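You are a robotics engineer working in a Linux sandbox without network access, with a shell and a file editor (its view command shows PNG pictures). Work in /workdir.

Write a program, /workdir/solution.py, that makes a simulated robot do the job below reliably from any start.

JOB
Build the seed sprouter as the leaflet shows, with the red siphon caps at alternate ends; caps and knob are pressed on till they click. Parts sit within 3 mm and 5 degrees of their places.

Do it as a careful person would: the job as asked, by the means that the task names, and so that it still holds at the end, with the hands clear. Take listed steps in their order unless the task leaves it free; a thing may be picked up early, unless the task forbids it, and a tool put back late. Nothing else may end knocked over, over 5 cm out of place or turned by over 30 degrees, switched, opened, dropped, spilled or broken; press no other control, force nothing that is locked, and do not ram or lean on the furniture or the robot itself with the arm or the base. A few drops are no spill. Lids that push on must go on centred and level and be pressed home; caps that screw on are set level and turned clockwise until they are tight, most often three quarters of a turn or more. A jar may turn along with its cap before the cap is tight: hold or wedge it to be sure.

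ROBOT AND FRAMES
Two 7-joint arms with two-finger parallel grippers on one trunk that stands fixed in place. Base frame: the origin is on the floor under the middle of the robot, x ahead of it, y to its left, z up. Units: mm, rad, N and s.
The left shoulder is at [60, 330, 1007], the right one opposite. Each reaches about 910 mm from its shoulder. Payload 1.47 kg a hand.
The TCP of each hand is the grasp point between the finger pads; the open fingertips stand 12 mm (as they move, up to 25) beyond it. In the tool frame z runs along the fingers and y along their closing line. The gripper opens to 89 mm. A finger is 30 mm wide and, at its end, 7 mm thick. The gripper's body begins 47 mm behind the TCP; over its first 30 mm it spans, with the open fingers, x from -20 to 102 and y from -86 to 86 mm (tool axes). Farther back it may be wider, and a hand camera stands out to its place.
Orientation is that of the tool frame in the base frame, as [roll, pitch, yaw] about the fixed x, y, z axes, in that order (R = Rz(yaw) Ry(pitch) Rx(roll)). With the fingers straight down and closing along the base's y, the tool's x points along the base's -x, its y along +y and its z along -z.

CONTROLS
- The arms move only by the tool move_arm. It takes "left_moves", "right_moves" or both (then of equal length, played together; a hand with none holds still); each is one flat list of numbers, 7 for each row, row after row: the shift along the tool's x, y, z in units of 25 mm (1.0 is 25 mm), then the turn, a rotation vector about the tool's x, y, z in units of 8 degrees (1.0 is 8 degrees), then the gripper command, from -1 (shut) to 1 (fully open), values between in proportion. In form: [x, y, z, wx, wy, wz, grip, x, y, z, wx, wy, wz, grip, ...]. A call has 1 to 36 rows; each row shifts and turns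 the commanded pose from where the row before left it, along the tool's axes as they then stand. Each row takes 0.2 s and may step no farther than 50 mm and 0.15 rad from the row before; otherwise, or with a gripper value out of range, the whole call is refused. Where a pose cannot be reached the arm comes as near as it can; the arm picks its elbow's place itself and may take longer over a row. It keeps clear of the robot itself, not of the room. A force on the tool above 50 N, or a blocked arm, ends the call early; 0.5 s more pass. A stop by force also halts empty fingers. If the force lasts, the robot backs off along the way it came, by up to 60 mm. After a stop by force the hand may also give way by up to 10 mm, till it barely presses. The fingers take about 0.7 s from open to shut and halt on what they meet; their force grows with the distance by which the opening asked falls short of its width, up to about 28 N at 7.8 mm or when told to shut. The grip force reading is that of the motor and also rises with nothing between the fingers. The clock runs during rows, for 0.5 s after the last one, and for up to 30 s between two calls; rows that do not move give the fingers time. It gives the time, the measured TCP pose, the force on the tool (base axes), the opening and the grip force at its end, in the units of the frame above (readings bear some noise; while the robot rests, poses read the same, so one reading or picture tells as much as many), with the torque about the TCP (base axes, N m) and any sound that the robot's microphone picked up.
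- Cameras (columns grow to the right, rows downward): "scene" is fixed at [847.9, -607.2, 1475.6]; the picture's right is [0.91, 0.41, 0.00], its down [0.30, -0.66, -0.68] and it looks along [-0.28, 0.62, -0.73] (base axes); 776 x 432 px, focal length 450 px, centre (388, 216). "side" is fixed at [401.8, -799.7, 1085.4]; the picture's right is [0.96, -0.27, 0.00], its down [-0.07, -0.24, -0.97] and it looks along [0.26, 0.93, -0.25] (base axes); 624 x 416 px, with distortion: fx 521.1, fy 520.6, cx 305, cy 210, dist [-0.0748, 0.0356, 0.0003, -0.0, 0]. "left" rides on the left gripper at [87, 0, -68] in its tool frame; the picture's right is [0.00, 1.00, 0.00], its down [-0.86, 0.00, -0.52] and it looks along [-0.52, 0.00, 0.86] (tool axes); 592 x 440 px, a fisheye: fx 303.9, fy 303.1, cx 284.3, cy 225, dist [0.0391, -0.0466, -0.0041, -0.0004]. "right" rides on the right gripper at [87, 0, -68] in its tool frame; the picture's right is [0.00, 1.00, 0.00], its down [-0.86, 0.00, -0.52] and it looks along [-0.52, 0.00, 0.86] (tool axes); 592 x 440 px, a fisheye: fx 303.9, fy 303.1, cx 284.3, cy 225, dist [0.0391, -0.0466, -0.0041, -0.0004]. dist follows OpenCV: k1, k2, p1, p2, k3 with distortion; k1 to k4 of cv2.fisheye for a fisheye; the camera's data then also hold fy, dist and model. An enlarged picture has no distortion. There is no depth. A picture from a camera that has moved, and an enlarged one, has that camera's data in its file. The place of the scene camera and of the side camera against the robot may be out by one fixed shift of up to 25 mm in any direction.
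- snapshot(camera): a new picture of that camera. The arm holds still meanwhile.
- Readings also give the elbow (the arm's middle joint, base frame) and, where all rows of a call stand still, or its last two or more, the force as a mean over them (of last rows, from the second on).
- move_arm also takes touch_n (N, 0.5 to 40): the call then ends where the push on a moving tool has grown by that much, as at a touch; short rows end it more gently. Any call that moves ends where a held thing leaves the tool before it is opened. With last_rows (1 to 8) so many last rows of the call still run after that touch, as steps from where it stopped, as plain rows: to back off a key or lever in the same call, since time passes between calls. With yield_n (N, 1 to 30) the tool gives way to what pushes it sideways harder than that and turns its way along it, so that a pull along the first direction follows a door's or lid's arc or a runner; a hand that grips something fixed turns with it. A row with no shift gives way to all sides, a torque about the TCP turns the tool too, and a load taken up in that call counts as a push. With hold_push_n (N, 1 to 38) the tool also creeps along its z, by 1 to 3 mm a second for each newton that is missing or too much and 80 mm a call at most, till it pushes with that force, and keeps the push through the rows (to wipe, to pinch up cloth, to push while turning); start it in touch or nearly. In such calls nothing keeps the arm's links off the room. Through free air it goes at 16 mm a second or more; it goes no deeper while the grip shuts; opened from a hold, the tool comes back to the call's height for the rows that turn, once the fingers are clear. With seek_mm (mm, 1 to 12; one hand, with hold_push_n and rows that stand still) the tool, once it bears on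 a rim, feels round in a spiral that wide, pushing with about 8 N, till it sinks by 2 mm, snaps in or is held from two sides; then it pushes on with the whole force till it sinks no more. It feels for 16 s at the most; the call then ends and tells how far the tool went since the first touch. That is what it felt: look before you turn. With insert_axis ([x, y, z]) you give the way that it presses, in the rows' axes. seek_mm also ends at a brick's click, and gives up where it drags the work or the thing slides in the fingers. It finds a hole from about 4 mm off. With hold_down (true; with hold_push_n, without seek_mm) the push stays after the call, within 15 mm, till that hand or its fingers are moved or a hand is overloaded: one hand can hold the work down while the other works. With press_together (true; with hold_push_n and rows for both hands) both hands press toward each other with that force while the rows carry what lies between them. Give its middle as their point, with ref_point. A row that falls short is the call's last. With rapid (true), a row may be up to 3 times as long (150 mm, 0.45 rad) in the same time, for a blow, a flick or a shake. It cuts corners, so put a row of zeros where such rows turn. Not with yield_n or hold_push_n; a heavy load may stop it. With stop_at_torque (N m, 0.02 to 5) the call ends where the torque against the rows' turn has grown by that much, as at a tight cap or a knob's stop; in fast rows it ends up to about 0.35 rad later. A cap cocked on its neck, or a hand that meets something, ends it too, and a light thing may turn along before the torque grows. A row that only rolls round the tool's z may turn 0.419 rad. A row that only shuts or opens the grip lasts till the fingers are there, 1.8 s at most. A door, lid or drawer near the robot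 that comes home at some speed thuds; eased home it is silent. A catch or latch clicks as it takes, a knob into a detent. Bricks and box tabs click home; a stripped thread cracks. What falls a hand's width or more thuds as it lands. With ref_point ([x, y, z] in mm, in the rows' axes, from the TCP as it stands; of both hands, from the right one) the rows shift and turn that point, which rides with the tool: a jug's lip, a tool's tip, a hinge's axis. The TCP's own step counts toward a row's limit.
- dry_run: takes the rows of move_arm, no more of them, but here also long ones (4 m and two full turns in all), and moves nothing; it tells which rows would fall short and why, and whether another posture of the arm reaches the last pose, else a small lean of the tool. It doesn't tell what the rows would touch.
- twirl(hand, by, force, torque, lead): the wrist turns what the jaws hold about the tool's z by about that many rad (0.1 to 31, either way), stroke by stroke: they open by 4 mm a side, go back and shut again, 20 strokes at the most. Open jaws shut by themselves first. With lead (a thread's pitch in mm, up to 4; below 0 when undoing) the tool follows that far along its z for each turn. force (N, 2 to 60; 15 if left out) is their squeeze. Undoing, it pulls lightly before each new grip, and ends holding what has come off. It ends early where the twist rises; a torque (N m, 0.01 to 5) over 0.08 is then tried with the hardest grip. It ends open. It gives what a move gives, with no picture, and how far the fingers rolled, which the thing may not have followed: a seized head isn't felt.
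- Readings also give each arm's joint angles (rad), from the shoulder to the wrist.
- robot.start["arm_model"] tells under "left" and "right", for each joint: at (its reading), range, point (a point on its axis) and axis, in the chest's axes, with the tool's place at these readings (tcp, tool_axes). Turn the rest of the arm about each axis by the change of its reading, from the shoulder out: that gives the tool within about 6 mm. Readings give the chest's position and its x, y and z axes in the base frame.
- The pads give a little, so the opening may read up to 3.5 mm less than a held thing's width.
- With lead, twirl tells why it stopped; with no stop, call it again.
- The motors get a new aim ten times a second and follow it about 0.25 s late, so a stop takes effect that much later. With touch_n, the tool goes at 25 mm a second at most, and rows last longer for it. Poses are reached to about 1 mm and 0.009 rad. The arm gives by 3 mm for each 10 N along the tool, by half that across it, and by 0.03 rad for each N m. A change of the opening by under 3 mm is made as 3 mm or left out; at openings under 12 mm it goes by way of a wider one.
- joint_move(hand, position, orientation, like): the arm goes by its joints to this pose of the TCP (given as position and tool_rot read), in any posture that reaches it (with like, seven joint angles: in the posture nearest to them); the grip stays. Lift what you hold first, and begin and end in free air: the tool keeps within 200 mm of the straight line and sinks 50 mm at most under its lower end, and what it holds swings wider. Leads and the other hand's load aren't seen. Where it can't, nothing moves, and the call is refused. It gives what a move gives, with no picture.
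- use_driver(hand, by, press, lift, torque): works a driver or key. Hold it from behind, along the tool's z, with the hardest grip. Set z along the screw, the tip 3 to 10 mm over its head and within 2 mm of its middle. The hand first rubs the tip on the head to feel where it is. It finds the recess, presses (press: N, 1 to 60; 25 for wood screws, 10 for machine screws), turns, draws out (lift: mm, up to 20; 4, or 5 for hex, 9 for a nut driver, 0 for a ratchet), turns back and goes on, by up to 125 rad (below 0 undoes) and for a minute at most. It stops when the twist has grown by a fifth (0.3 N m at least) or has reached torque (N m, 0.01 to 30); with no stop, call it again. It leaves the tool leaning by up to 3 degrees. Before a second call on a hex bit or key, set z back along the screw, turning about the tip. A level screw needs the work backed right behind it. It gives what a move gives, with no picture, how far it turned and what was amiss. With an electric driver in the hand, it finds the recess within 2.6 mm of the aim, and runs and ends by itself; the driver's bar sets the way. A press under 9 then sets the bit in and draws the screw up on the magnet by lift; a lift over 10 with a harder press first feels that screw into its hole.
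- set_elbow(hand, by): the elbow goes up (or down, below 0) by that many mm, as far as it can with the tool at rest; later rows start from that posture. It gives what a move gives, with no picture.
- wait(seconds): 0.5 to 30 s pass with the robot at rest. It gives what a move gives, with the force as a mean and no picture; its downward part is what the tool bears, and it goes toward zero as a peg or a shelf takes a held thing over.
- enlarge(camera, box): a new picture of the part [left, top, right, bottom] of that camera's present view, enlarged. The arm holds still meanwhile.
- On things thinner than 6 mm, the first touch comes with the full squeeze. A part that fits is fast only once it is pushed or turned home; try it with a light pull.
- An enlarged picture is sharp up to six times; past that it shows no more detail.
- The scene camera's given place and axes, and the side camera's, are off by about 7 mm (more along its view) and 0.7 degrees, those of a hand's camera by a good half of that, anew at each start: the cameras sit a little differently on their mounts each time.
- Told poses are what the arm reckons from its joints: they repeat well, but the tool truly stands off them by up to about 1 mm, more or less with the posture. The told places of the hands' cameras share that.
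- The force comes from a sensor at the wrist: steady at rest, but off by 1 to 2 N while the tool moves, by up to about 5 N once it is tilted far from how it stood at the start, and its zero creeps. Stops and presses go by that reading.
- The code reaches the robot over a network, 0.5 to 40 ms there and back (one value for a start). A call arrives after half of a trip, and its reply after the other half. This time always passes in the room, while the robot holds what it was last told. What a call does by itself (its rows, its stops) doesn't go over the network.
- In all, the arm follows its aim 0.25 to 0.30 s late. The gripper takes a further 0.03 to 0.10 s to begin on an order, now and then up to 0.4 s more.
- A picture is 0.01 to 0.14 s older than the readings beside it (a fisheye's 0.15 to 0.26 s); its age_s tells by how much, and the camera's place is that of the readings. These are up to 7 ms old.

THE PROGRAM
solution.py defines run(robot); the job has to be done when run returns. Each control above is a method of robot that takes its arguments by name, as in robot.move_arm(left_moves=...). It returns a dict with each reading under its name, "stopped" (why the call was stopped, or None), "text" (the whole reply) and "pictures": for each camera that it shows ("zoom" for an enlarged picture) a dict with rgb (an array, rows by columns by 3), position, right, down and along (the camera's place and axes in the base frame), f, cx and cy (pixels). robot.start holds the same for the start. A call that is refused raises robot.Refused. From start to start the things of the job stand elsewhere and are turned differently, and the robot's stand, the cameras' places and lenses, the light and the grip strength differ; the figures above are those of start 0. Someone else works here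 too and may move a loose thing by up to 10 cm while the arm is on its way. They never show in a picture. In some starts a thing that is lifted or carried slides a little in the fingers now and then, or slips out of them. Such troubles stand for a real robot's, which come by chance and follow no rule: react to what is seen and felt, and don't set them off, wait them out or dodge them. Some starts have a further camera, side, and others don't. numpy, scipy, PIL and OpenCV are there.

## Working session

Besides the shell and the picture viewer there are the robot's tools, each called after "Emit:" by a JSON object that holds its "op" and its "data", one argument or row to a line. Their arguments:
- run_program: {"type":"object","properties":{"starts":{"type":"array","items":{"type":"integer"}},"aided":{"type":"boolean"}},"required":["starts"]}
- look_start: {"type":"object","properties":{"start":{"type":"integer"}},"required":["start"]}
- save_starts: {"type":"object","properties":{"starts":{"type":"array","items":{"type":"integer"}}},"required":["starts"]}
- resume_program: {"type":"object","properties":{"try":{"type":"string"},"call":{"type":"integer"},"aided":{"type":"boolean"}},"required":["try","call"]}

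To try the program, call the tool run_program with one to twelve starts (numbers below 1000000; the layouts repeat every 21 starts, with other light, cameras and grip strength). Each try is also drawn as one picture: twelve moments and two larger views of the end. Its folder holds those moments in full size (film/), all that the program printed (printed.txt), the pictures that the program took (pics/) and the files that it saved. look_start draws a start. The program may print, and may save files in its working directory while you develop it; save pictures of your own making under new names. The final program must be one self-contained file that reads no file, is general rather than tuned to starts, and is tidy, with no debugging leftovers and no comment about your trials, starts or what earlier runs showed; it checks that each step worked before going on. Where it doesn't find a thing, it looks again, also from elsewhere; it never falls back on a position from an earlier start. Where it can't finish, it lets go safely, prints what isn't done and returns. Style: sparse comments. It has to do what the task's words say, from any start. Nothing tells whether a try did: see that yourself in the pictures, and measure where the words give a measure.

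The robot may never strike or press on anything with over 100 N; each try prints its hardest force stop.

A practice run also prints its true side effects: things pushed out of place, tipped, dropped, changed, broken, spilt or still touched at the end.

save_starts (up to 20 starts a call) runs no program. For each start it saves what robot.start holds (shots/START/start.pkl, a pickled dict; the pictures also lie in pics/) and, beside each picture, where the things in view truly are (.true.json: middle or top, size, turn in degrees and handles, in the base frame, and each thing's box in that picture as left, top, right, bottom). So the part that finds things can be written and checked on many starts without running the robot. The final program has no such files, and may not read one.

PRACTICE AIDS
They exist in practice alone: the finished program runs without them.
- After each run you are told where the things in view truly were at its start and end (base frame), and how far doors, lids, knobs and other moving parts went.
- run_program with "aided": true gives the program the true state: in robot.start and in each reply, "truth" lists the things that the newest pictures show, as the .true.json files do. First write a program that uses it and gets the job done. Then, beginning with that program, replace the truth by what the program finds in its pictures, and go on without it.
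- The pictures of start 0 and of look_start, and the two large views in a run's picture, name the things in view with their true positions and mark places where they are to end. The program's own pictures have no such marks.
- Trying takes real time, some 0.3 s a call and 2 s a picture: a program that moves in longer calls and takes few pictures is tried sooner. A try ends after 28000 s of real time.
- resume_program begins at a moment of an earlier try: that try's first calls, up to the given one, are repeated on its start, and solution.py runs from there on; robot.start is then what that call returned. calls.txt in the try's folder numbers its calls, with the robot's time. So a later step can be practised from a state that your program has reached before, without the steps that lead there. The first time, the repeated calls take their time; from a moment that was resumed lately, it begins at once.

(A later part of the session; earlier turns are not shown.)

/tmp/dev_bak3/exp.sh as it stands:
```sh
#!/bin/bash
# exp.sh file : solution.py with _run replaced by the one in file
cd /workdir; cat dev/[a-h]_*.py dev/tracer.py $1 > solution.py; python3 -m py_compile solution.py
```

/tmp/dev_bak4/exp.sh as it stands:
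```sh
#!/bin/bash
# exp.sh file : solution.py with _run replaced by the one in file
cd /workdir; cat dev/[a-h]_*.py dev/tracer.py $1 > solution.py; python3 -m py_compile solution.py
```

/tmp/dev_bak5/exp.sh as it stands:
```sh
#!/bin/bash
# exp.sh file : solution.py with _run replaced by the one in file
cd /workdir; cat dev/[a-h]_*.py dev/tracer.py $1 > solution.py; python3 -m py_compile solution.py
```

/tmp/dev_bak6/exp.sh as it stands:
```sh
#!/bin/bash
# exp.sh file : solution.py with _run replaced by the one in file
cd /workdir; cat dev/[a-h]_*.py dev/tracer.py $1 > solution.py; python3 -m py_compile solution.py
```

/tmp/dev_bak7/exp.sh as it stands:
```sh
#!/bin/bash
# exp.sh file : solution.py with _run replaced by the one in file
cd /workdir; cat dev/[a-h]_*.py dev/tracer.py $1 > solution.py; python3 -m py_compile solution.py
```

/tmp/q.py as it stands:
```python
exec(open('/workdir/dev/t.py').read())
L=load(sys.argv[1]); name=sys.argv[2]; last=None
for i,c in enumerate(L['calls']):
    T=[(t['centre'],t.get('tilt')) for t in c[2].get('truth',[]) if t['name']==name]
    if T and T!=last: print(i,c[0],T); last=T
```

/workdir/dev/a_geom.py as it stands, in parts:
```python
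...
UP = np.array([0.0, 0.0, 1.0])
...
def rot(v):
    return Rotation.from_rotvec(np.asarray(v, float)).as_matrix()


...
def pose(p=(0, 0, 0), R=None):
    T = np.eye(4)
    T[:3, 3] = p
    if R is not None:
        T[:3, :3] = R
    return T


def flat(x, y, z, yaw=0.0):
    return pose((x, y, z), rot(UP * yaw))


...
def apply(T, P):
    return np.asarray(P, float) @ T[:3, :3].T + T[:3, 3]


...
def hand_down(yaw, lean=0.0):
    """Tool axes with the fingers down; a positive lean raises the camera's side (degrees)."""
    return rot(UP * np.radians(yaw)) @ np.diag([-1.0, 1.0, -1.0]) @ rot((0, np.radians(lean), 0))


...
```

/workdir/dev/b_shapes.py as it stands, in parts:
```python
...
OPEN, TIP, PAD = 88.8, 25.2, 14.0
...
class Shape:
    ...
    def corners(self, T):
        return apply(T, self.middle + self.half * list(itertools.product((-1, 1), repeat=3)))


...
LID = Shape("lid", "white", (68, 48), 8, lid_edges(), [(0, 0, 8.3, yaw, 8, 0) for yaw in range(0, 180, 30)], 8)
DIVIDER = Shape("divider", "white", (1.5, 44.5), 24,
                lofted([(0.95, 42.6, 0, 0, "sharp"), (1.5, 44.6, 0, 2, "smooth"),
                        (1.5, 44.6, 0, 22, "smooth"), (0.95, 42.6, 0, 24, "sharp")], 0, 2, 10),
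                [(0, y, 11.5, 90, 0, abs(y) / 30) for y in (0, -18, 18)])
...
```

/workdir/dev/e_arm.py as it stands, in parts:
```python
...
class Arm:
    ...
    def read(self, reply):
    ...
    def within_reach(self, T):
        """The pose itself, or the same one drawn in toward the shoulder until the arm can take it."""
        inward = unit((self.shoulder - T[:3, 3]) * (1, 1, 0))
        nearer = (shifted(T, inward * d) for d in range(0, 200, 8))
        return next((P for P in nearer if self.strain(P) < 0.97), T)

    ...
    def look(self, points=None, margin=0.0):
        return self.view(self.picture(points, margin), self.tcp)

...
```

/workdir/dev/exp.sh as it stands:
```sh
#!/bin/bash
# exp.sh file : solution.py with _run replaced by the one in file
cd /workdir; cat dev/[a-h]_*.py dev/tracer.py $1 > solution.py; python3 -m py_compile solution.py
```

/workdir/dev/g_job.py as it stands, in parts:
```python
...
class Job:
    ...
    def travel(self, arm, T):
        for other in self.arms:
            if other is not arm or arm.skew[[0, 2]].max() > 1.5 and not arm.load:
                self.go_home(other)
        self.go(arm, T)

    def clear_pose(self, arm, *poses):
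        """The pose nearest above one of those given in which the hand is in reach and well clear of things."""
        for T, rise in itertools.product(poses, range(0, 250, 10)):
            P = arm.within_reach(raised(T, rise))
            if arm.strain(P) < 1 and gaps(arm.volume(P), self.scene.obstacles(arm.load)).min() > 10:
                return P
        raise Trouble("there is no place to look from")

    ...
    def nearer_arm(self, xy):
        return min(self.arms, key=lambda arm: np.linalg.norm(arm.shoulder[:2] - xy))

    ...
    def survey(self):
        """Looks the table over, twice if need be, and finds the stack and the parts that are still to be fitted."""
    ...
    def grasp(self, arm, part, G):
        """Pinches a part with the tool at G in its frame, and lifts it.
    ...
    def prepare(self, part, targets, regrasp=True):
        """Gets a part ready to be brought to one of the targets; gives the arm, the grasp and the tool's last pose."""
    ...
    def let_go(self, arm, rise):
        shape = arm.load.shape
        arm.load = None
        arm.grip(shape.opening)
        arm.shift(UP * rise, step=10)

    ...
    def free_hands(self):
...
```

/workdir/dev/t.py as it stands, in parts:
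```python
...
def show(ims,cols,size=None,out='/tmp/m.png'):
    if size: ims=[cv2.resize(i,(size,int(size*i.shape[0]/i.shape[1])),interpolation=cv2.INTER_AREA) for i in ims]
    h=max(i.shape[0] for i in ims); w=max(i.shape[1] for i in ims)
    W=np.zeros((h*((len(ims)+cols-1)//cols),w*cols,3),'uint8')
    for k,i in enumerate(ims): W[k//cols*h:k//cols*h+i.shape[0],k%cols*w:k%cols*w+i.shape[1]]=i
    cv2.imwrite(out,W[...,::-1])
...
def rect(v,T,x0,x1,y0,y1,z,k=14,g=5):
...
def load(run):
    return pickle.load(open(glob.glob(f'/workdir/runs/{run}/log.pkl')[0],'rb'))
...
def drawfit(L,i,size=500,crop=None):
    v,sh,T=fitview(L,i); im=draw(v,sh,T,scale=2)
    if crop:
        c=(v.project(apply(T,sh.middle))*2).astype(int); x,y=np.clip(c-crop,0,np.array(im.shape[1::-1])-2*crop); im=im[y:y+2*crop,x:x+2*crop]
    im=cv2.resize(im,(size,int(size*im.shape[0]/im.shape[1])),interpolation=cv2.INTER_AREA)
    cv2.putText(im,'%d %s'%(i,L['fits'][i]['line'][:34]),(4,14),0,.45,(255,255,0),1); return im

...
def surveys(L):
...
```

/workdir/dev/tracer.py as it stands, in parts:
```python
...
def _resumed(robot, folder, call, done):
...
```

```bash
cd /workdir; cat dev/c_vision.py; sed -n 100,135p runs/041_start172/notes.txt | cut -c1-330
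```

```text
# Pictures and the fitting of shapes to their edges.

def ramp(x, low, high):
    return np.clip((x - low) / (high - low), 0, 1)


def likeness(rgb, colour):
    """How well colours match a named one, from 0 to 1."""
    r, g, b = np.moveaxis(np.log(np.maximum(rgb, 0) + 8.0), -1, 0)
    if colour == "any":
        return np.ones_like(r)
    if colour == "green":
        return ramp(np.minimum(g - r, g - b), 0.06, 0.2)
    if colour == "blue":
        return ramp(np.minimum(b - r - 0.15, b - g), 0.05, 0.2)
    if colour == "red":
        return ramp(r - np.maximum(g, b), 0.55, 0.85)
    if colour == "pink":
        return ramp(r - g - np.abs(g - b), 0.08, 0.2)
    if colour == "wood":
        return ramp(r - b, 0.2, 0.33) * ramp(r - g, 0.0, 0.08) * ramp(r - g, 0.6, 0.45) * ramp(g - b, 0.05, 0.15)
    if colour == "black":
        return ramp(np.maximum(np.maximum(r, g), b), 4.2, 3.9)
    spread = np.maximum(np.maximum(r, g), b) - np.minimum(np.minimum(r, g), b)
    return ramp(spread, 0.33, 0.18) * ramp(g, 3.6, 4.0)


def white_balance(rgb):
    """Gains that make the palest surfaces in a picture an even light grey."""
    logs = np.log(rgb.reshape(-1, 3)[::3] + 1.0)
    logs = logs[logs.max(1) < np.log(250)]
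    pale = logs[logs[:, 2] > np.percentile(logs[:, 2], 75)]
    cast = pale - pale[:, 1:2]
    pale = pale[np.abs(cast - np.median(cast, 0)).max(1) < 0.12]
    return 160 / np.exp(pale.mean(0))


def camera_pose(picture):
    axes = np.array([picture["right"], picture["down"], picture["along"]], float).T
    return pose(picture["position"], Rotation.from_matrix(axes).as_matrix())


class View:
    """A picture with the pose of its camera (in the base frame, or in the tool's for a held thing)."""

    def __init__(self, picture, camera, hand=(), balance=1.0):
        self.picture, self.camera, self.hand = picture, camera, hand
        self.rgb = np.minimum(picture["rgb"] * balance, 255 * np.min(balance)).astype(np.float32)
        self.eye = camera[:3, 3]
        self.blurs = {}
        self.balance = balance  #dbg

    def project(self, P):
        c = self.picture
        x, y, z = np.moveaxis((np.asarray(P, float) - self.eye) @ self.camera[:3, :3], -1, 0)
        if c.get("model") == "fisheye":
            r = np.hypot(x, y) + 1e-9
            t = np.minimum(np.arctan2(r, z), 1.3)
            scale = t * np.polyval([*c["dist"][::-1], 1], t * t) / r
        else:
            scale = 1 / np.maximum(z, 1e-3)
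        return np.stack([c["cx"] - 0.5 + c["f"] * x * scale, c["cy"] - 0.5 + c.get("fy", c["f"]) * y * scale], -1)

    def shows(self, uv, border=2):
        h, w = self.rgb.shape[:2]
        return (uv > border).all(-1) & (uv < (w - 1 - border, h - 1 - border)).all(-1)

    def sample(self, uv, blur=0.0):
        blur = round(2 * blur) / 2
        if blur not in self.blurs:
            self.blurs[blur] = cv2.GaussianBlur(self.rgb, (0, 0), blur) if blur else self.rgb
        uv = np.clip(uv, -9, 9999).astype(np.float32)
        return cv2.remap(self.blurs[blur], uv[..., 0], uv[..., 1], cv2.INTER_LINEAR, borderMode=cv2.BORDER_REPLICATE)

    def hidden(self, P, boxes):
        """Whether one of the boxes (pose, half sizes) stands between the camera and each point."""
        out = np.zeros(P.shape[:-1], bool)
        for T, half in boxes:
            eye = apply(inv(T), self.eye)
            ray = apply(inv(T), P) - eye
            ray = np.where(np.abs(ray) < 1e-9, 1e-9, ray)
            a, b = (-half - eye) / ray, (half - eye) / ray
            enter, leave = np.minimum(a, b).max(-1), np.maximum(a, b).min(-1)
            out |= (enter < leave) & (enter < 1) & (leave > 0)
        return out


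def edge_clues(view, shape, T, reach, boxes):
    """Seeks steps in colour within reach (mm) of each visible edge.

    Gives how each edge moves with the pose, the steps' offsets (both in mm across the line of
    sight), the steps' weights, the size of a pixel, and which edges were used.
    """
    local = (shape.start + shape.end) / 2
    sight = unit(apply(inv(T), view.eye) - local)
    facing1, facing2 = (shape.n1 * sight).sum(1) > 0, (shape.n2 * sight).sum(1) > 0
    contour = facing1 != facing2
    P = apply(T, local)
    a, b = view.project(apply(T, shape.start)), view.project(apply(T, shape.end))
    used = (contour | (facing1 & shape.sharp)) & view.shows(a) & view.shows(b) & (np.linalg.norm(b - a, axis=1) > 0.7)
    used &= ~view.hidden(P, [*boxes, *view.hand])
    if reach > 7:
        used &= contour & ~shape.inner
    index = np.flatnonzero(used)
    if not len(index):
        return np.zeros((0, 6)), np.zeros((0, 4)), np.zeros((0, 4)), np.zeros(0), index
    local, P, a, b = local[index], P[index], a[index], b[index]
    outer = (contour & ~shape.inner)[index]
    across = unit(b - a)[:, ::-1] * (1, -1)
    centre = view.project(P)
    grad = np.stack([((view.project(P + 0.1 * e) - centre) * across).sum(1) * 10 for e in T[:3, :3].T], 1)
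    n1, n2 = shape.n1[index], shape.n2[index]
    outward = np.where(contour[index, None], n1 + n2, (n1 - n2) * np.where(n1[:, 2:] < n2[:, 2:], 1, -1))
    sign = np.where((grad * outward).sum(1) < 0, -1, 1)[:, None]
    pixel = 1 / np.linalg.norm(grad, axis=1)
    across, grad = across * sign, grad * sign * pixel[:, None]
    step = max(reach / np.median(pixel), 4.0) / 20
    blur = max(0.5, 0.7 * step)
    margin = int(np.ceil(2.0 * max(step, 1.0) / step))
    offsets = np.arange(-20 - margin, 21 + margin) * step
    spots = a[:, None] + (b - a)[:, None] * np.linspace(0.1, 0.9, 7)[:, None]
    uv = spots[:, :, None] + across[:, None, None] * offsets[:, None]
    profile = view.sample(uv.reshape(-1, len(offsets), 2), blur).reshape(len(index), 7, -1, 3).mean(1)
    half = max(1, int(round(0.8 / step)))
    mid = np.arange(margin, margin + 41)
    slope = profile[:, mid + half] - profile[:, mid - half]
    change = np.linalg.norm(slope, axis=2)
    contrast = change / (np.linalg.norm(profile[:, mid], axis=2) + 40)
    match = likeness(profile, shape.colour)
    inside, outside = match[:, mid - margin], match[:, mid + margin]
    if shape.round:
        deeper = offsets[mid] - shape.half[0] / 10 / pixel[:, None]
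        deeper = view.sample(centre[:, None] + across[:, None] * deeper[..., None], blur)
        inside = np.maximum(inside, likeness(deeper, shape.colour))
    lit_from_above = np.where(slope.sum(2) < 0, 1.0, 0.4)
    gate = np.where(outer[:, None], inside * (1 - outside * (0.85 if reach > 7 else 0.6)),
                    np.minimum(inside, outside) * lit_from_above)
    low, top, high = change[:, :-2], change[:, 1:-1], change[:, 2:]
    peak = (top > low) & (top >= high)
    shift = np.where(peak, 0.5 * (low - high) / np.minimum(low - 2 * top + high, -1e-6), 0)
    weight = peak * (gate * contrast ** 2 / (contrast ** 2 + 0.06 ** 2))[:, 1:-1]
    where = (offsets[mid[1:-1]] + shift * step) * pixel[:, None]
    best = np.argsort(-weight, axis=1)[:, :4]
    where, weight = np.take_along_axis(where, best, 1), np.take_along_axis(weight, best, 1)
    return np.c_[grad, np.cross(local, grad)], where, weight, pixel, index


def spread(shift, height, tilt, turn):
    """Confidence in a pose from its uncertainties in mm and degrees, as an inverse covariance."""
    return np.diag(1 / np.r_[shift, shift, height, np.radians([tilt, tilt, turn])] ** 2)


def seen_from(T, trust):
    """The confidence in a part's pose, given that in the pose of a frame in which the part is at T."""
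    R, p = T[:3, :3], T[:3, 3]
    carry = np.block([[R, np.cross(p, R.T).T], [0 * R, R]])
    return carry.T @ trust @ carry


class Fit:
    """The pose at which a shape's edges best match those in the views, starting from a guess."""

    def __init__(self, views, shape, guess, trust, reaches, boxes=(), start=None, tries=60):
        random = np.random.default_rng(0)
        self.shape, self.pose = shape, guess if start is None else start
        for stage, reach in enumerate(reaches, 1):
            clues = [edge_clues(view, shape, self.pose, reach, boxes) for view in views]
            J, where, weight, pixel, self.edges = map(np.concatenate, zip(*clues))
            before = offset(guess, self.pose)
            room = np.linalg.inv(J.T @ J / max(len(J), 1) * (4 / reach) ** 2 + trust)
            d = random.standard_normal((1 if stage == len(reaches) else tries, 6)) @ np.linalg.cholesky(room).T
            d *= np.linspace(0, 1.2, len(d))[:, None]
            for share in (0.25, 0.18, 0.13, 0.1, 0.08, 0.08):
                sigma = np.maximum(share * reach, 0.6 * pixel)
                miss = where - (d @ J.T)[..., None]
                odds = weight * np.exp(-0.5 * (miss / sigma[:, None]) ** 2)
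                total = odds.sum(2)
                miss = (odds * miss).sum(2) / (total + 1e-9)
                support = total / (total + 0.15)
                w = support / (1.5 * sigma) ** 2
                info = J.T @ (J * w[..., None])
                pull = (w * miss) @ J - (before + d) @ trust
                d = d + np.linalg.solve(info + trust, pull[..., None])[..., 0]
            merit = np.log1p(odds.max(2) / 0.15).sum(1) - ((before + d) @ trust * (before + d)).sum(1)
            best = np.argmax(merit)
            self.pose = self.pose @ nudge(d[best])
        self.count = len(self.edges)
        self.info, self.miss, self.support, self.merit = info[best], miss[best], support[best], merit[best]
        self.score = self.support.sum() / max(self.count, 20 * len(views) ** 0.5)
89 move right [728.7 -100.3 823.6] [-1.4 -2.5 -0.1 -0.1 0.1 -0.1] [0.1 0.2 -0.2] 15.20  {}
90 move right [727.9 -100.5 822.8] [-1.6 -2.3 -0.1 -0.1 0.0 -0.3] [0.1 0.2 -0.3] 15.20  {}
91 move right [727.9 -100.5 792.8] [-2.0 -2.2 -0.9 -0.0 -0.2 -0.2] [0.4 0.9 1.4] 15.20  {touch_n: 6}
92 move right [727.9 -100.5 792.8] [-2.3 -3.9 -0.5 0.2 -0.2 -0.2] [0.3 2.9 0.6] 2.80  {}
92 gripped 2.80 [0.3 2.9 0.6] [-1.0 -1.4 -0.4 0.2 -0.3 -0.1]
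93 move right [727.9 -100.5 817.8] [-1.6 -2.3 0.1 -0.0 -0.2 -0.2] [0.1 0.3 -0.2] 2.80  {}
94 move right [568.5 100.8 885.8] [-1.1 0.5 0.9 -0.1 0.2 -0.2] [0.2 -0.2 -0.4] 0.00 stopped in row 7 (right hand): the held thing left the tool; the comma {}
94 TROUBLE the right hand was stopped on its way
95 move right [639.4 11.3 927.8] [-1.2 0.5 1.1 -0.0 0.1 -0.2] [0.3 0.1 0.1] 0.00  {}
96 move right [523.0 -169.1 1028.2] [-1.2 0.7 0.3 0.1 0.2 -0.2] [0.1 0.1 -0.2] 88.70  {}
98 move right [623.3 -49.4 1028.2] [-1.7 0.7 0.4 -0.1 0.1 -0.2] [0.1 -0.2 -0.6] 88.70  {}
100 move right [379.9 -329.9 1057.2] [-1.1 0.8 0.4 -0.0 0.3 -0.4] [0.0 0.2 0.1] 88.70  {}
101 move left [527.2 93.9 1032.5] [-0.4 -0.5 0.3 0.3 0.3 -0.1] [-0.3 0.1 -0.7] 88.70  {}
103 move left [527.7 253.9 1032.5] [-0.0 -0.9 -0.3 0.2 0.2 -0.1] [-0.3 0.0 -0.6] 88.70  {}
105 move left [638.0 373.6 1032.5] [-0.2 -0.6 0.0 0.1 0.1 -0.0] [-0.1 0.3 -0.8] 88.70  {}
107 move left [528.4 513.9 1032.5] [-0.4 -0.5 -0.5 0.1 0.1 -0.0] [-0.1 0.2 -0.5] 88.70  {}
109 move left [638.8 623.6 1032.5] [-0.3 0.1 -0.6 0.1 -0.0 0.0] [-0.1 0.2 -0.8] 88.70  {}
110 find_stack 0.49 [575.4 102.4 790.8]
110 fallen ()
110 survey [672.1 170.5 739.6] ((knob [649.0 -156.0 754.0] 0.70) (seed tray [754.0 415.0 755.0] 0.60) (seed tray [774.0 582.0 753.0] 0.59) (lid [699.0 7.0 758.0] 0.56) (water tank [599.0 580.0 756.0] 0.56) (siphon cap [585.0 -119.0 754.0] 0.49) (siphon cap [558.0 -9.0 756.0] 0.47) (siphon cap [550.0 -55.0 756.0] 0.46) (divider [
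111 move left [380.1 330.1 1057.2] [-0.5 -0.0 0.2 0.1 0.1 -0.1] [-0.1 0.0 -0.3] 88.70  {}
112 move right [379.9 -329.9 1057.2] [-1.0 0.7 0.4 -0.0 0.3 -0.4] [0.0 0.0 0.0] 59.50  {}
113 move right [582.7 9.6 858.9] [-1.3 -0.7 1.1 -0.1 -0.1 -0.3] [0.2 0.0 -0.1] 59.50  {}
114 refit divider 0 0.23 44 [651.5 22.0 754.5] [1.6 -1.3 -2.9 2.4 2.7 4.1] <18>
114 TROUBLE the divider is not where it was seen
115 move right [582.7 9.6 898.9] [-2.0 -0.9 0.5 -0.1 -0.1 -0.3] [0.2 0.3 -0.1] 59.50  {}
116 move right [523.0 -169.1 1028.2] [-1.8 0.7 -0.3 -0.1 0.2 0.1] [0.4 0.1 -0.2] 88.70  {}
118 move right [623.3 -49.4 1028.2] [-1.5 0.5 -0.3 -0.1 0.2 0.1] [0.3 0.0 -0.4] 88.70  {}
120 move right [379.9 -329.9 1057.2] [-1.3 1.2 0.3 0.1 0.2 -0.3] [0.1 0.2 -0.2] 88.70  {}
121 move left [527.2 93.9 1032.5] [-0.9 0.1 0.3 0.2 0.1 -0.1] [-0.2 0.2 -0.4] 88.70  {}
123 move left [527.7 253.9 1032.5] [-0.7 -0.6 -0.3 0.1 0.1 -0.1] [-0.2 0.3 -0.7] 88.70  {}
125 move left [638.0 373.6 1032.5] [-0.4 -0.4 -0.5 0.1 0.1 -0.1] [0.0 0.2 -0.6] 88.70  {}
127 move left [528.4 513.9 1032.5] [-1.1 -0.2 -0.4 0.2 0.1 -0.2] [0.1 0.0 -0.6] 88.70  {}
129 move left [638.8 623.6 1032.5] [-1.0 0.3 -0.6 0.1 -0.0 -0.1] [-0.1 0.2 -0.8] 88.70  {}
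130 find_stack 0.52 [576.1 102.5 791.0]
130 fallen ()
```

```bash
cd /workdir; cat > /tmp/w.py <<'E'
exec(open('/workdir/dev/t.py').read())
ims=[]
for run,tgt in (('041_start172',(682,-14,765)),('041_start168',(699,-198,765))):
    L=load(run); arms,S=surveys(L)
    call,V,truth=S[1 if run.endswith('172') else 5]
    print([t for t in truth if t['name'] in('divider','sprouter lid')])
    V=sorted(V,key=lambda v:np.linalg.norm(v.eye[:2]-np.array(tgt[:2])+(60,0)))[:2]
    for v in V:
        ims.append(rect(v,flat(*tgt),-90,90,-90,90,0,k=2.6,g=1000))
    fs=[i for i,f in enumerate(L['fits']) if f['call'] and f['call']>call and f['shape']=='divider']
    ims.append(drawfit(L,fs[0],468))
show(ims,3)
E
python3 /tmp/w.py
```

```text
[{'name': 'divider', 'centre': [682.0, -14.0, 766.0], 'size': [3.0, 89.0, 24.0], 'yaw': -179.0, 'tilt': 90, 'foot_top_z': [765.0, 768.0]}, {'name': 'divider', 'centre': [734.0, -145.0, 768.0], 'size': [3.0, 89.0, 24.0], 'yaw': -90.0, 'tilt': 0, 'foot_top_z': [756.0, 780.0]}, {'name': 'divider', 'centre': [734.0, -190.0, 768.0], 'size': [3.0, 89.0, 24.0], 'yaw': -90.0, 'tilt': 0, 'foot_top_z': [756.0, 780.0]}, {'name': 'sprouter lid', 'centre': [700.0, 6.0, 765.0], 'size': [136.0, 96.0, 19.0], 'yaw': 76.0, 'tilt': 0, 'foot_top_z': [756.0, 775.0]}]
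[{'name': 'divider', 'centre': [699.0, -198.0, 766.0], 'size': [3.0, 89.0, 24.0], 'yaw': -179.0, 'tilt': 90, 'foot_top_z': [765.0, 768.0]}, {'name': 'divider', 'centre': [576.0, 7.0, 809.0], 'size': [3.0, 89.0, 24.0], 'yaw': -90.0, 'tilt': 0, 'foot_top_z': [797.0, 821.0]}, {'name': 'divider', 'centre': [576.0, 7.0, 842.0], 'size': [3.0, 89.0, 24.0], 'yaw': -90.0, 'tilt': 0, 'foot_top_z': [830.0, 854.0]}, {'name': 'sprouter lid', 'centre': [741.0, -176.0, 765.0], 'size': [136.0, 96.0, 19.0], 'yaw': -173.0, 'tilt': 0, 'foot_top_z': [756.0, 775.0]}]
```

View /tmp/m.png

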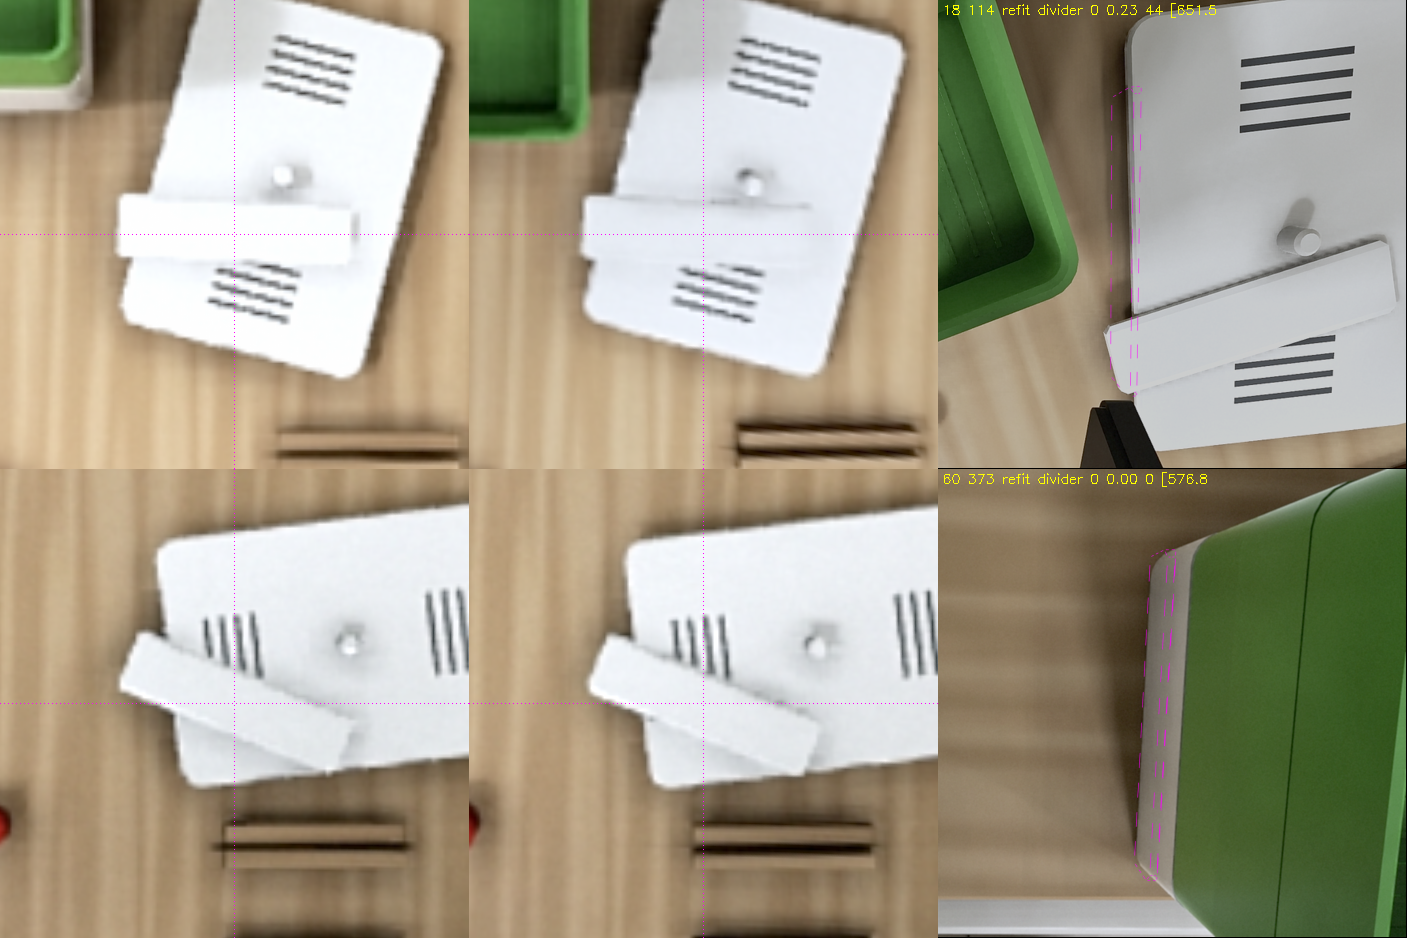

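```bash
cd /workdir; grep -v " move " runs/041_start182/notes.txt | awk '$1>150 && $1<260' | cut -c1-700; python3 /tmp/q.py 041_start182 divider | cut -c1-200 | head -30
```

```text
151 pressed siphon cap True [-0.2 0.1 -0.6] [-0.2 0.0 -0.1]
155 check siphon cap 0.79 26 [-0.6 -0.3 0.5 0.1 0.1 -0.0] <29>
157 refit seed tray 0 0.74 155 [740.0 338.5 756.2] [0.3 -1.3 0.6 -1.0 -0.5 -0.1] <30>
157 post -0.70
159 stack seed tray 0.72 159 [577.7 81.9 791.2] [-1.0 -0.4 0.3 0.0 0.1 0.2] <31>
159 take seed tray left 0.18 [693.5 368.5 802.4]
162 refit seed tray 0 0.67 123 [740.0 337.5 756.0] [1.0 0.0 -0.2 0.2 -0.2 -0.0] <32>
165 gripped 2.80 [0.0 0.2 -0.2] [0.4 0.6 0.6 -0.1 -0.2 0.1]
168 load seed tray 0.67 120.46 89 2.80 [0.3 -0.1 -0.0 -0.0 0.2 -0.0] <33>
168 load seed tray 0.67 121.19 89 2.80 [0.4 -0.1 -0.1 0.0 0.2 0.0] <34>
172 touch seed tray [0.2 -0.3 -0.6] [0.2 0.2 0.1]
172 pressed seed tray True [0.2 -0.3 -0.6] [0.2 0.2 0.1]
172 plumb [-0.2 -1.2]
179 check seed tray 0.70 150 [-0.1 0.0 -0.3 -0.0 -0.1 0.1] <35>
181 refit divider 0 0.43 27 [576.5 148.0 759.4] [-0.8 1.0 0.6 2.9 0.5 -0.6] <36>
183 refit divider 0 0.39 27 [579.8 148.2 759.1] [0.2 -3.3 -0.1 -1.6 -0.8 0.6] <37>
183 TROUBLE no grasp serves for the divider
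200 find_stack 0.48 [577.5 80.5 824.2]
200 fallen ()
200 survey [673.5 171.0 739.9] ((knob [740.0 -286.0 740.0] 0.70) (lid [733.0 3.0 758.0] 0.58) (seed tray [760.0 590.0 753.0] 0.55) (water tank [587.0 514.0 756.0] 0.55) (siphon cap [610.0 -111.0 756.0] 0.52) (divider [577.0 149.0 761.0] 0.50) (siphon cap [653.0 -81.0 757.0] 0.50) (divider [733.0 -144.0 757.0] 0.45) (divider [734.0 -191.0 754.0] 0.43) (knob [529.0 38.0 746.0] 0.23))
203 refit divider 0 0.46 32 [578.9 148.4 759.1] [-0.7 -2.3 -1.4 -2.8 -1.1 1.2] <38>
205 refit divider 0 0.57 18 [578.8 148.4 759.3] [0.0 0.1 0.2 -1.1 -0.5 0.4] <39>
205 TROUBLE no grasp serves for the divider
222 find_stack 0.49 [577.4 80.8 823.9]
222 fallen ()
222 survey [673.5 171.0 739.9] ((knob [741.0 -286.0 739.0] 0.70) (lid [733.0 3.0 757.0] 0.58) (seed tray [760.0 590.0 753.0] 0.55) (water tank [587.0 514.0 756.0] 0.54) (siphon cap [611.0 -111.0 756.0] 0.53) (siphon cap [654.0 -81.0 756.0] 0.51) (divider [733.0 -144.0 756.0] 0.45) (divider [734.0 -190.0 753.0] 0.39) (divider [579.0 152.0 753.0] 0.18))
226 refit divider 0 0.79 58 [733.6 -144.5 755.6] [-0.3 -0.4 -0.4 -0.9 -0.2 0.1] <40>
226 take divider right 8.05 [730.1 -144.6 794.0]
229 refit divider 0 0.81 58 [733.6 -144.9 755.8] [-0.4 0.1 0.2 0.0 -0.0 -0.0] <41>
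233 gripped 2.80 [-0.3 0.3 0.1] [-0.6 0.5 0.3 0.3 -0.0 0.4]
236 stack seed tray 0.76 145 [577.5 80.1 824.4] [-0.7 -0.0 0.2 0.1 -0.1 -0.2] <42>
237 load divider 0.55 47.04 41 2.80 [-0.2 0.0 -0.1 0.3 0.1 0.1] <43>
237 load divider 0.55 47.44 41 2.80 [-0.1 0.0 -0.3 0.3 0.2 0.1] <44>
245 touch divider [-0.4 0.5 -1.8] [-0.3 -0.4 0.6]
245 pressed divider True [-0.4 0.5 -1.8] [-0.3 -0.4 0.6]
249 check divider 0.57 51 [0.6 -1.8 -0.9 -0.0 -0.2 0.0] <45>
253 sides 1.20 [41.5 28.5] 17.31
253 refit siphon cap 0 0.65 34 [654.5 -81.6 756.4] [0.7 -1.1 0.4 0.1 0.0 -0.0] <46>
253 take siphon cap left 7.97 [656.9 -81.6 786.3]
255 refit siphon cap 0 0.72 34 [654.2 -81.7 756.5] [-0.3 -0.1 0.1 0.0 0.1 -0.0] <47>
258 felt -0.47 756.02 [0.3 0.2 0.4]
258 refit siphon cap 0 0.71 34 [654.2 -81.7 756.4] [-0.0 -0.0 -0.0 0.0 -0.0 -0.0] <48>
0 move_arm [([734.0, -100.0, 768.0], 0), ([734.0, -145.0, 768.0], 0), ([734.0, -190.0, 768.0], 0)]
94 move_arm [([734.0, -100.0, 768.0], 1), ([734.0, -145.0, 768.0], 0), ([734.0, -190.0, 768.0], 0)]
95 move_arm [([734.0, -100.0, 793.0], 1), ([734.0, -145.0, 768.0], 0), ([734.0, -190.0, 768.0], 0)]
96 move_arm [([579.0, 81.0, 860.0], 0), ([734.0, -145.0, 768.0], 0), ([734.0, -190.0, 768.0], 0)]
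100 move_arm [([578.0, 81.0, 859.0], 0), ([734.0, -145.0, 768.0], 0), ([734.0, -190.0, 768.0], 0)]
101 move_arm [([578.0, 80.0, 844.0], 0), ([734.0, -145.0, 768.0], 0), ([734.0, -190.0, 768.0], 0)]
102 move_arm [([578.0, 81.0, 809.0], 0), ([734.0, -145.0, 768.0], 0), ([734.0, -190.0, 768.0], 0)]
103 move_arm [([578.0, 80.0, 809.0], 0), ([734.0, -145.0, 768.0], 0), ([734.0, -190.0, 768.0], 0)]
145 move_arm [([579.0, 80.0, 809.0], 0), ([734.0, -145.0, 768.0], 0), ([734.0, -190.0, 768.0], 0)]
150 move_arm [([578.0, 81.0, 809.0], 0), ([734.0, -145.0, 768.0], 0), ([734.0, -190.0, 768.0], 0)]
174 move_arm [([578.0, 80.0, 809.0], 0), ([734.0, -145.0, 768.0], 0), ([734.0, -190.0, 768.0], 0)]
232 move_arm [([578.0, 80.0, 809.0], 0), ([734.0, -145.0, 768.0], 1), ([734.0, -190.0, 768.0], 0)]
233 move_arm [([578.0, 80.0, 809.0], 0), ([735.0, -145.0, 793.0], 1), ([734.0, -190.0, 768.0], 0)]
234 move_arm [([578.0, 80.0, 809.0], 0), ([580.0, 83.0, 893.0], 0), ([734.0, -190.0, 768.0], 0)]
237 move_arm [([578.0, 80.0, 809.0], 0), ([580.0, 82.0, 893.0], 0), ([734.0, -190.0, 768.0], 0)]
238 move_arm [([578.0, 80.0, 809.0], 0), ([579.0, 81.0, 893.0], 1), ([734.0, -190.0, 768.0], 0)]
239 move_arm [([578.0, 80.0, 809.0], 0), ([578.0, 80.0, 892.0], 0), ([734.0, -190.0, 768.0], 0)]
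240 move_arm [([578.0, 80.0, 809.0], 0), ([578.0, 80.0, 877.0], 0), ([734.0, -190.0, 768.0], 0)]
241 move_arm [([578.0, 80.0, 809.0], 0), ([578.0, 80.0, 878.0], 0), ([734.0, -190.0, 768.0], 0)]
242 move_arm [([578.0, 80.0, 809.0], 0), ([579.0, 80.0, 878.0], 0), ([734.0, -190.0, 768.0], 0)]
243 move_arm [([578.0, 80.0, 809.0], 0), ([578.0, 81.0, 878.0], 0), ([734.0, -190.0, 768.0], 0)]
244 move_arm [([578.0, 80.0, 809.0], 0), ([578.0, 81.0, 842.0], 0), ([734.0, -190.0, 768.0], 0)]
270 move_arm [([578.0, 81.0, 809.0], 0), ([579.0, 81.0, 842.0], 0), ([734.0, -190.0, 768.0], 0)]
278 move_arm [([578.0, 80.0, 809.0], 0), ([579.0, 81.0, 842.0], 0), ([734.0, -190.0, 768.0], 0)]
280 move_arm [([579.0, 80.0, 809.0], 0), ([579.0, 81.0, 842.0], 0), ([734.0, -190.0, 768.0], 0)]
282 move_arm [([579.0, 80.0, 809.0], 0), ([578.0, 81.0, 842.0], 0), ([734.0, -190.0, 768.0], 0)]
334 move_arm [([579.0, 80.0, 809.0], 0), ([578.0, 81.0, 842.0], 0), ([734.0, -190.0, 768.0], 1)]
335 move_arm [([579.0, 80.0, 809.0], 0), ([578.0, 81.0, 842.0], 0), ([734.0, -190.0, 793.0], 1)]
336 move_arm [([579.0, 80.0, 809.0], 0), ([578.0, 81.0, 842.0], 0), ([580.0, 83.0, 924.0], 0)]
340 move_arm [([579.0, 80.0, 809.0], 0), ([578.0, 81.0, 842.0], 0), ([578.0, 81.0, 924.0], 0)]
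```

```bash
cd /workdir; cat > /tmp/x6.py <<'E'

def _run(robot):
    job = _resumed(robot, RUN, CALL, DONE)
    scene = job.scene
    job.free_hands(); job.survey()
    lid = next(p for p in scene.loose if p.shape is LID)
    arm = job.nearer_arm(lid.pose[:2, 3])
    out = []
    def shots():
        V = []
        for yaw, lean, d in ((180, 20, 125), (150, 20, 125), (210, 20, 125), (180, 0, 110), (180, 31, 100)):
            R = hand_down(yaw, lean)
            arm.opening = OPEN
            job.travel(arm, job.clear_pose(arm, pose(lid.centre - R @ (12, 0, d), R)))
            v = arm.look(LID.corners(lid.pose), 30); v.blurs = {}
            V.append((v.picture, v.camera, v.hand, v.balance))
        r = robot.wait(seconds=0.5)
        out.append((V, lid.pose, [t for t in r["truth"] if t["name"] in ("divider", "sprouter lid")]))
    shots()
    _pickle.dump(out, open("lid.pkl", "wb"))
E
(echo 'RUN,CALL,DONE="041_start172",94,2'; cat /tmp/x6.py) > /tmp/x6a.py; dev/exp.sh /tmp/x6a.py
```

```text
(no output)
```

Emit:
{"op": "resume_program", "data": {
  "try": "041_start172",
  "call": 94,
  "aided": true
}}

```text
start 172: the program ran to its end; ended at 225 s after 33 calls; force stops 0; side effects: none; picture: runs/042_start172/film.png
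truly, at the start (base frame, mm): drip basin middle [729.0, 170.0, 776.0], turned -90.0 degrees; seed tray middle [756.0, 416.0, 775.0], turned 180.0 degrees; divider middle [734.0, -100.0, 768.0], turned -90.0 degrees; seed tray middle [571.0, 281.0, 775.0], turned -97.0 degrees; divider middle [734.0, -145.0, 768.0], turned -90.0 degrees; seed tray middle [776.0, 588.0, 773.0], turned 12.0 degrees; divider middle [734.0, -190.0, 768.0], turned -90.0 degrees; water tank middle [601.0, 584.0, 774.0], turned -61.0 degrees; sprouter lid middle [700.0, 6.0, 765.0], turned 76.0 degrees; siphon cap middle [530.0, 94.0, 764.0], turned 103.0 degrees; siphon cap middle [559.0, -11.0, 764.0], turned -67.0 degrees; siphon cap middle [552.0, -56.0, 764.0], turned 149.0 degrees; lid knob middle [651.0, -156.0, 767.0], turned 31.0 degrees
truly, at the end (base frame, mm): drip basin middle [578.0, 101.0, 776.0], turned -90.0 degrees; seed tray middle [756.0, 416.0, 775.0], turned 180.0 degrees; divider middle [682.0, -14.0, 766.0], turned -179.0 degrees; seed tray middle [577.0, 101.0, 810.0], turned -90.0 degrees; divider middle [734.0, -145.0, 768.0], turned -90.0 degrees; seed tray middle [776.0, 588.0, 773.0], turned 12.0 degrees; divider middle [734.0, -190.0, 768.0], turned -90.0 degrees; water tank middle [601.0, 584.0, 774.0], turned -61.0 degrees; sprouter lid middle [700.0, 6.0, 765.0], turned 76.0 degrees; siphon cap middle [587.0, -120.0, 764.0], turned 88.0 degrees; siphon cap middle [559.0, -11.0, 764.0], turned -67.0 degrees; siphon cap middle [552.0, -56.0, 764.0], turned 149.0 degrees; lid knob middle [651.0, -156.0, 767.0], turned 31.0 degrees; sprouter board middle [674.0, 170.0, 752.0], turned -90.0 degrees; sprouter leaflet middle [943.0, 153.0, 873.0], turned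 -88.0 degrees; checked napkin middle [720.0, -342.0, 761.0], its own corners [[727.0, -297.0, 741.0], [617.0, -320.0, 742.0], [745.0, -350.0, 780.0], [809.0, -396.0, 741.0]], 27% lying open
truly, parts that move: door lever turns from 0 (shut) to 40 (open) degrees: -0 at the start, -0 to -0 on the way, -0 at the end
calls 33 pictures 16 cpu 16
```

```bash
cd /workdir; cat > /tmp/x7.py <<'E'

def _run(robot):
    job = Job(robot)
    scene = job.scene
    job.survey()
    rnd = np.random.default_rng(int(abs(robot.start["right_position"][0] * 1000 + robot.start["left_position"][1] * 77)))
    lid = next(p for p in scene.loose if p.shape is LID)
    arm = job.nearer_arm(lid.pose[:2, 3])
    out = []
    def shots():
        V = []
        for yaw, lean, d in ((180, 20, 125), (150, 20, 125), (210, 20, 125), (180, 0, 110)):
            R = hand_down(yaw, lean)
            arm.opening = OPEN
            job.travel(arm, job.clear_pose(arm, pose(lid.centre - R @ (12, 0, d), R)))
            v = arm.look(LID.corners(lid.pose), 30); v.blurs = {}
            V.append((v.picture, v.camera, v.hand, v.balance))
        r = robot.wait(seconds=0.5)
        out.append((V, lid.pose, [t for t in r["truth"] if t["name"] in ("divider", "sprouter lid")]))
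        _pickle.dump(out, open("lid.pkl", "wb"))
    shots()
    part = min((p for p in scene.loose if p.shape is DIVIDER), key=lambda p: -p.pose[1, 3])
    a, G, _ = job.prepare(part, [])
    job.grasp(a, part, G)
    xy = apply(lid.pose, (rnd.choice([-1, 1]) * rnd.uniform(22, 60), rnd.uniform(-35, 35), 0))
    R = rot(UP * rnd.uniform(-0.7, 0.7)) @ a.aim[:3, :3] @ rot((0.35 * rnd.choice([-1, 1]), 0, 0))
    job.travel(a, a.within_reach(pose((*xy[:2], scene.ground + 75), R)))
    job.let_go(a, 35)
    shots()
E
dev/exp.sh /tmp/x7.py
```

```text
(no output)
```

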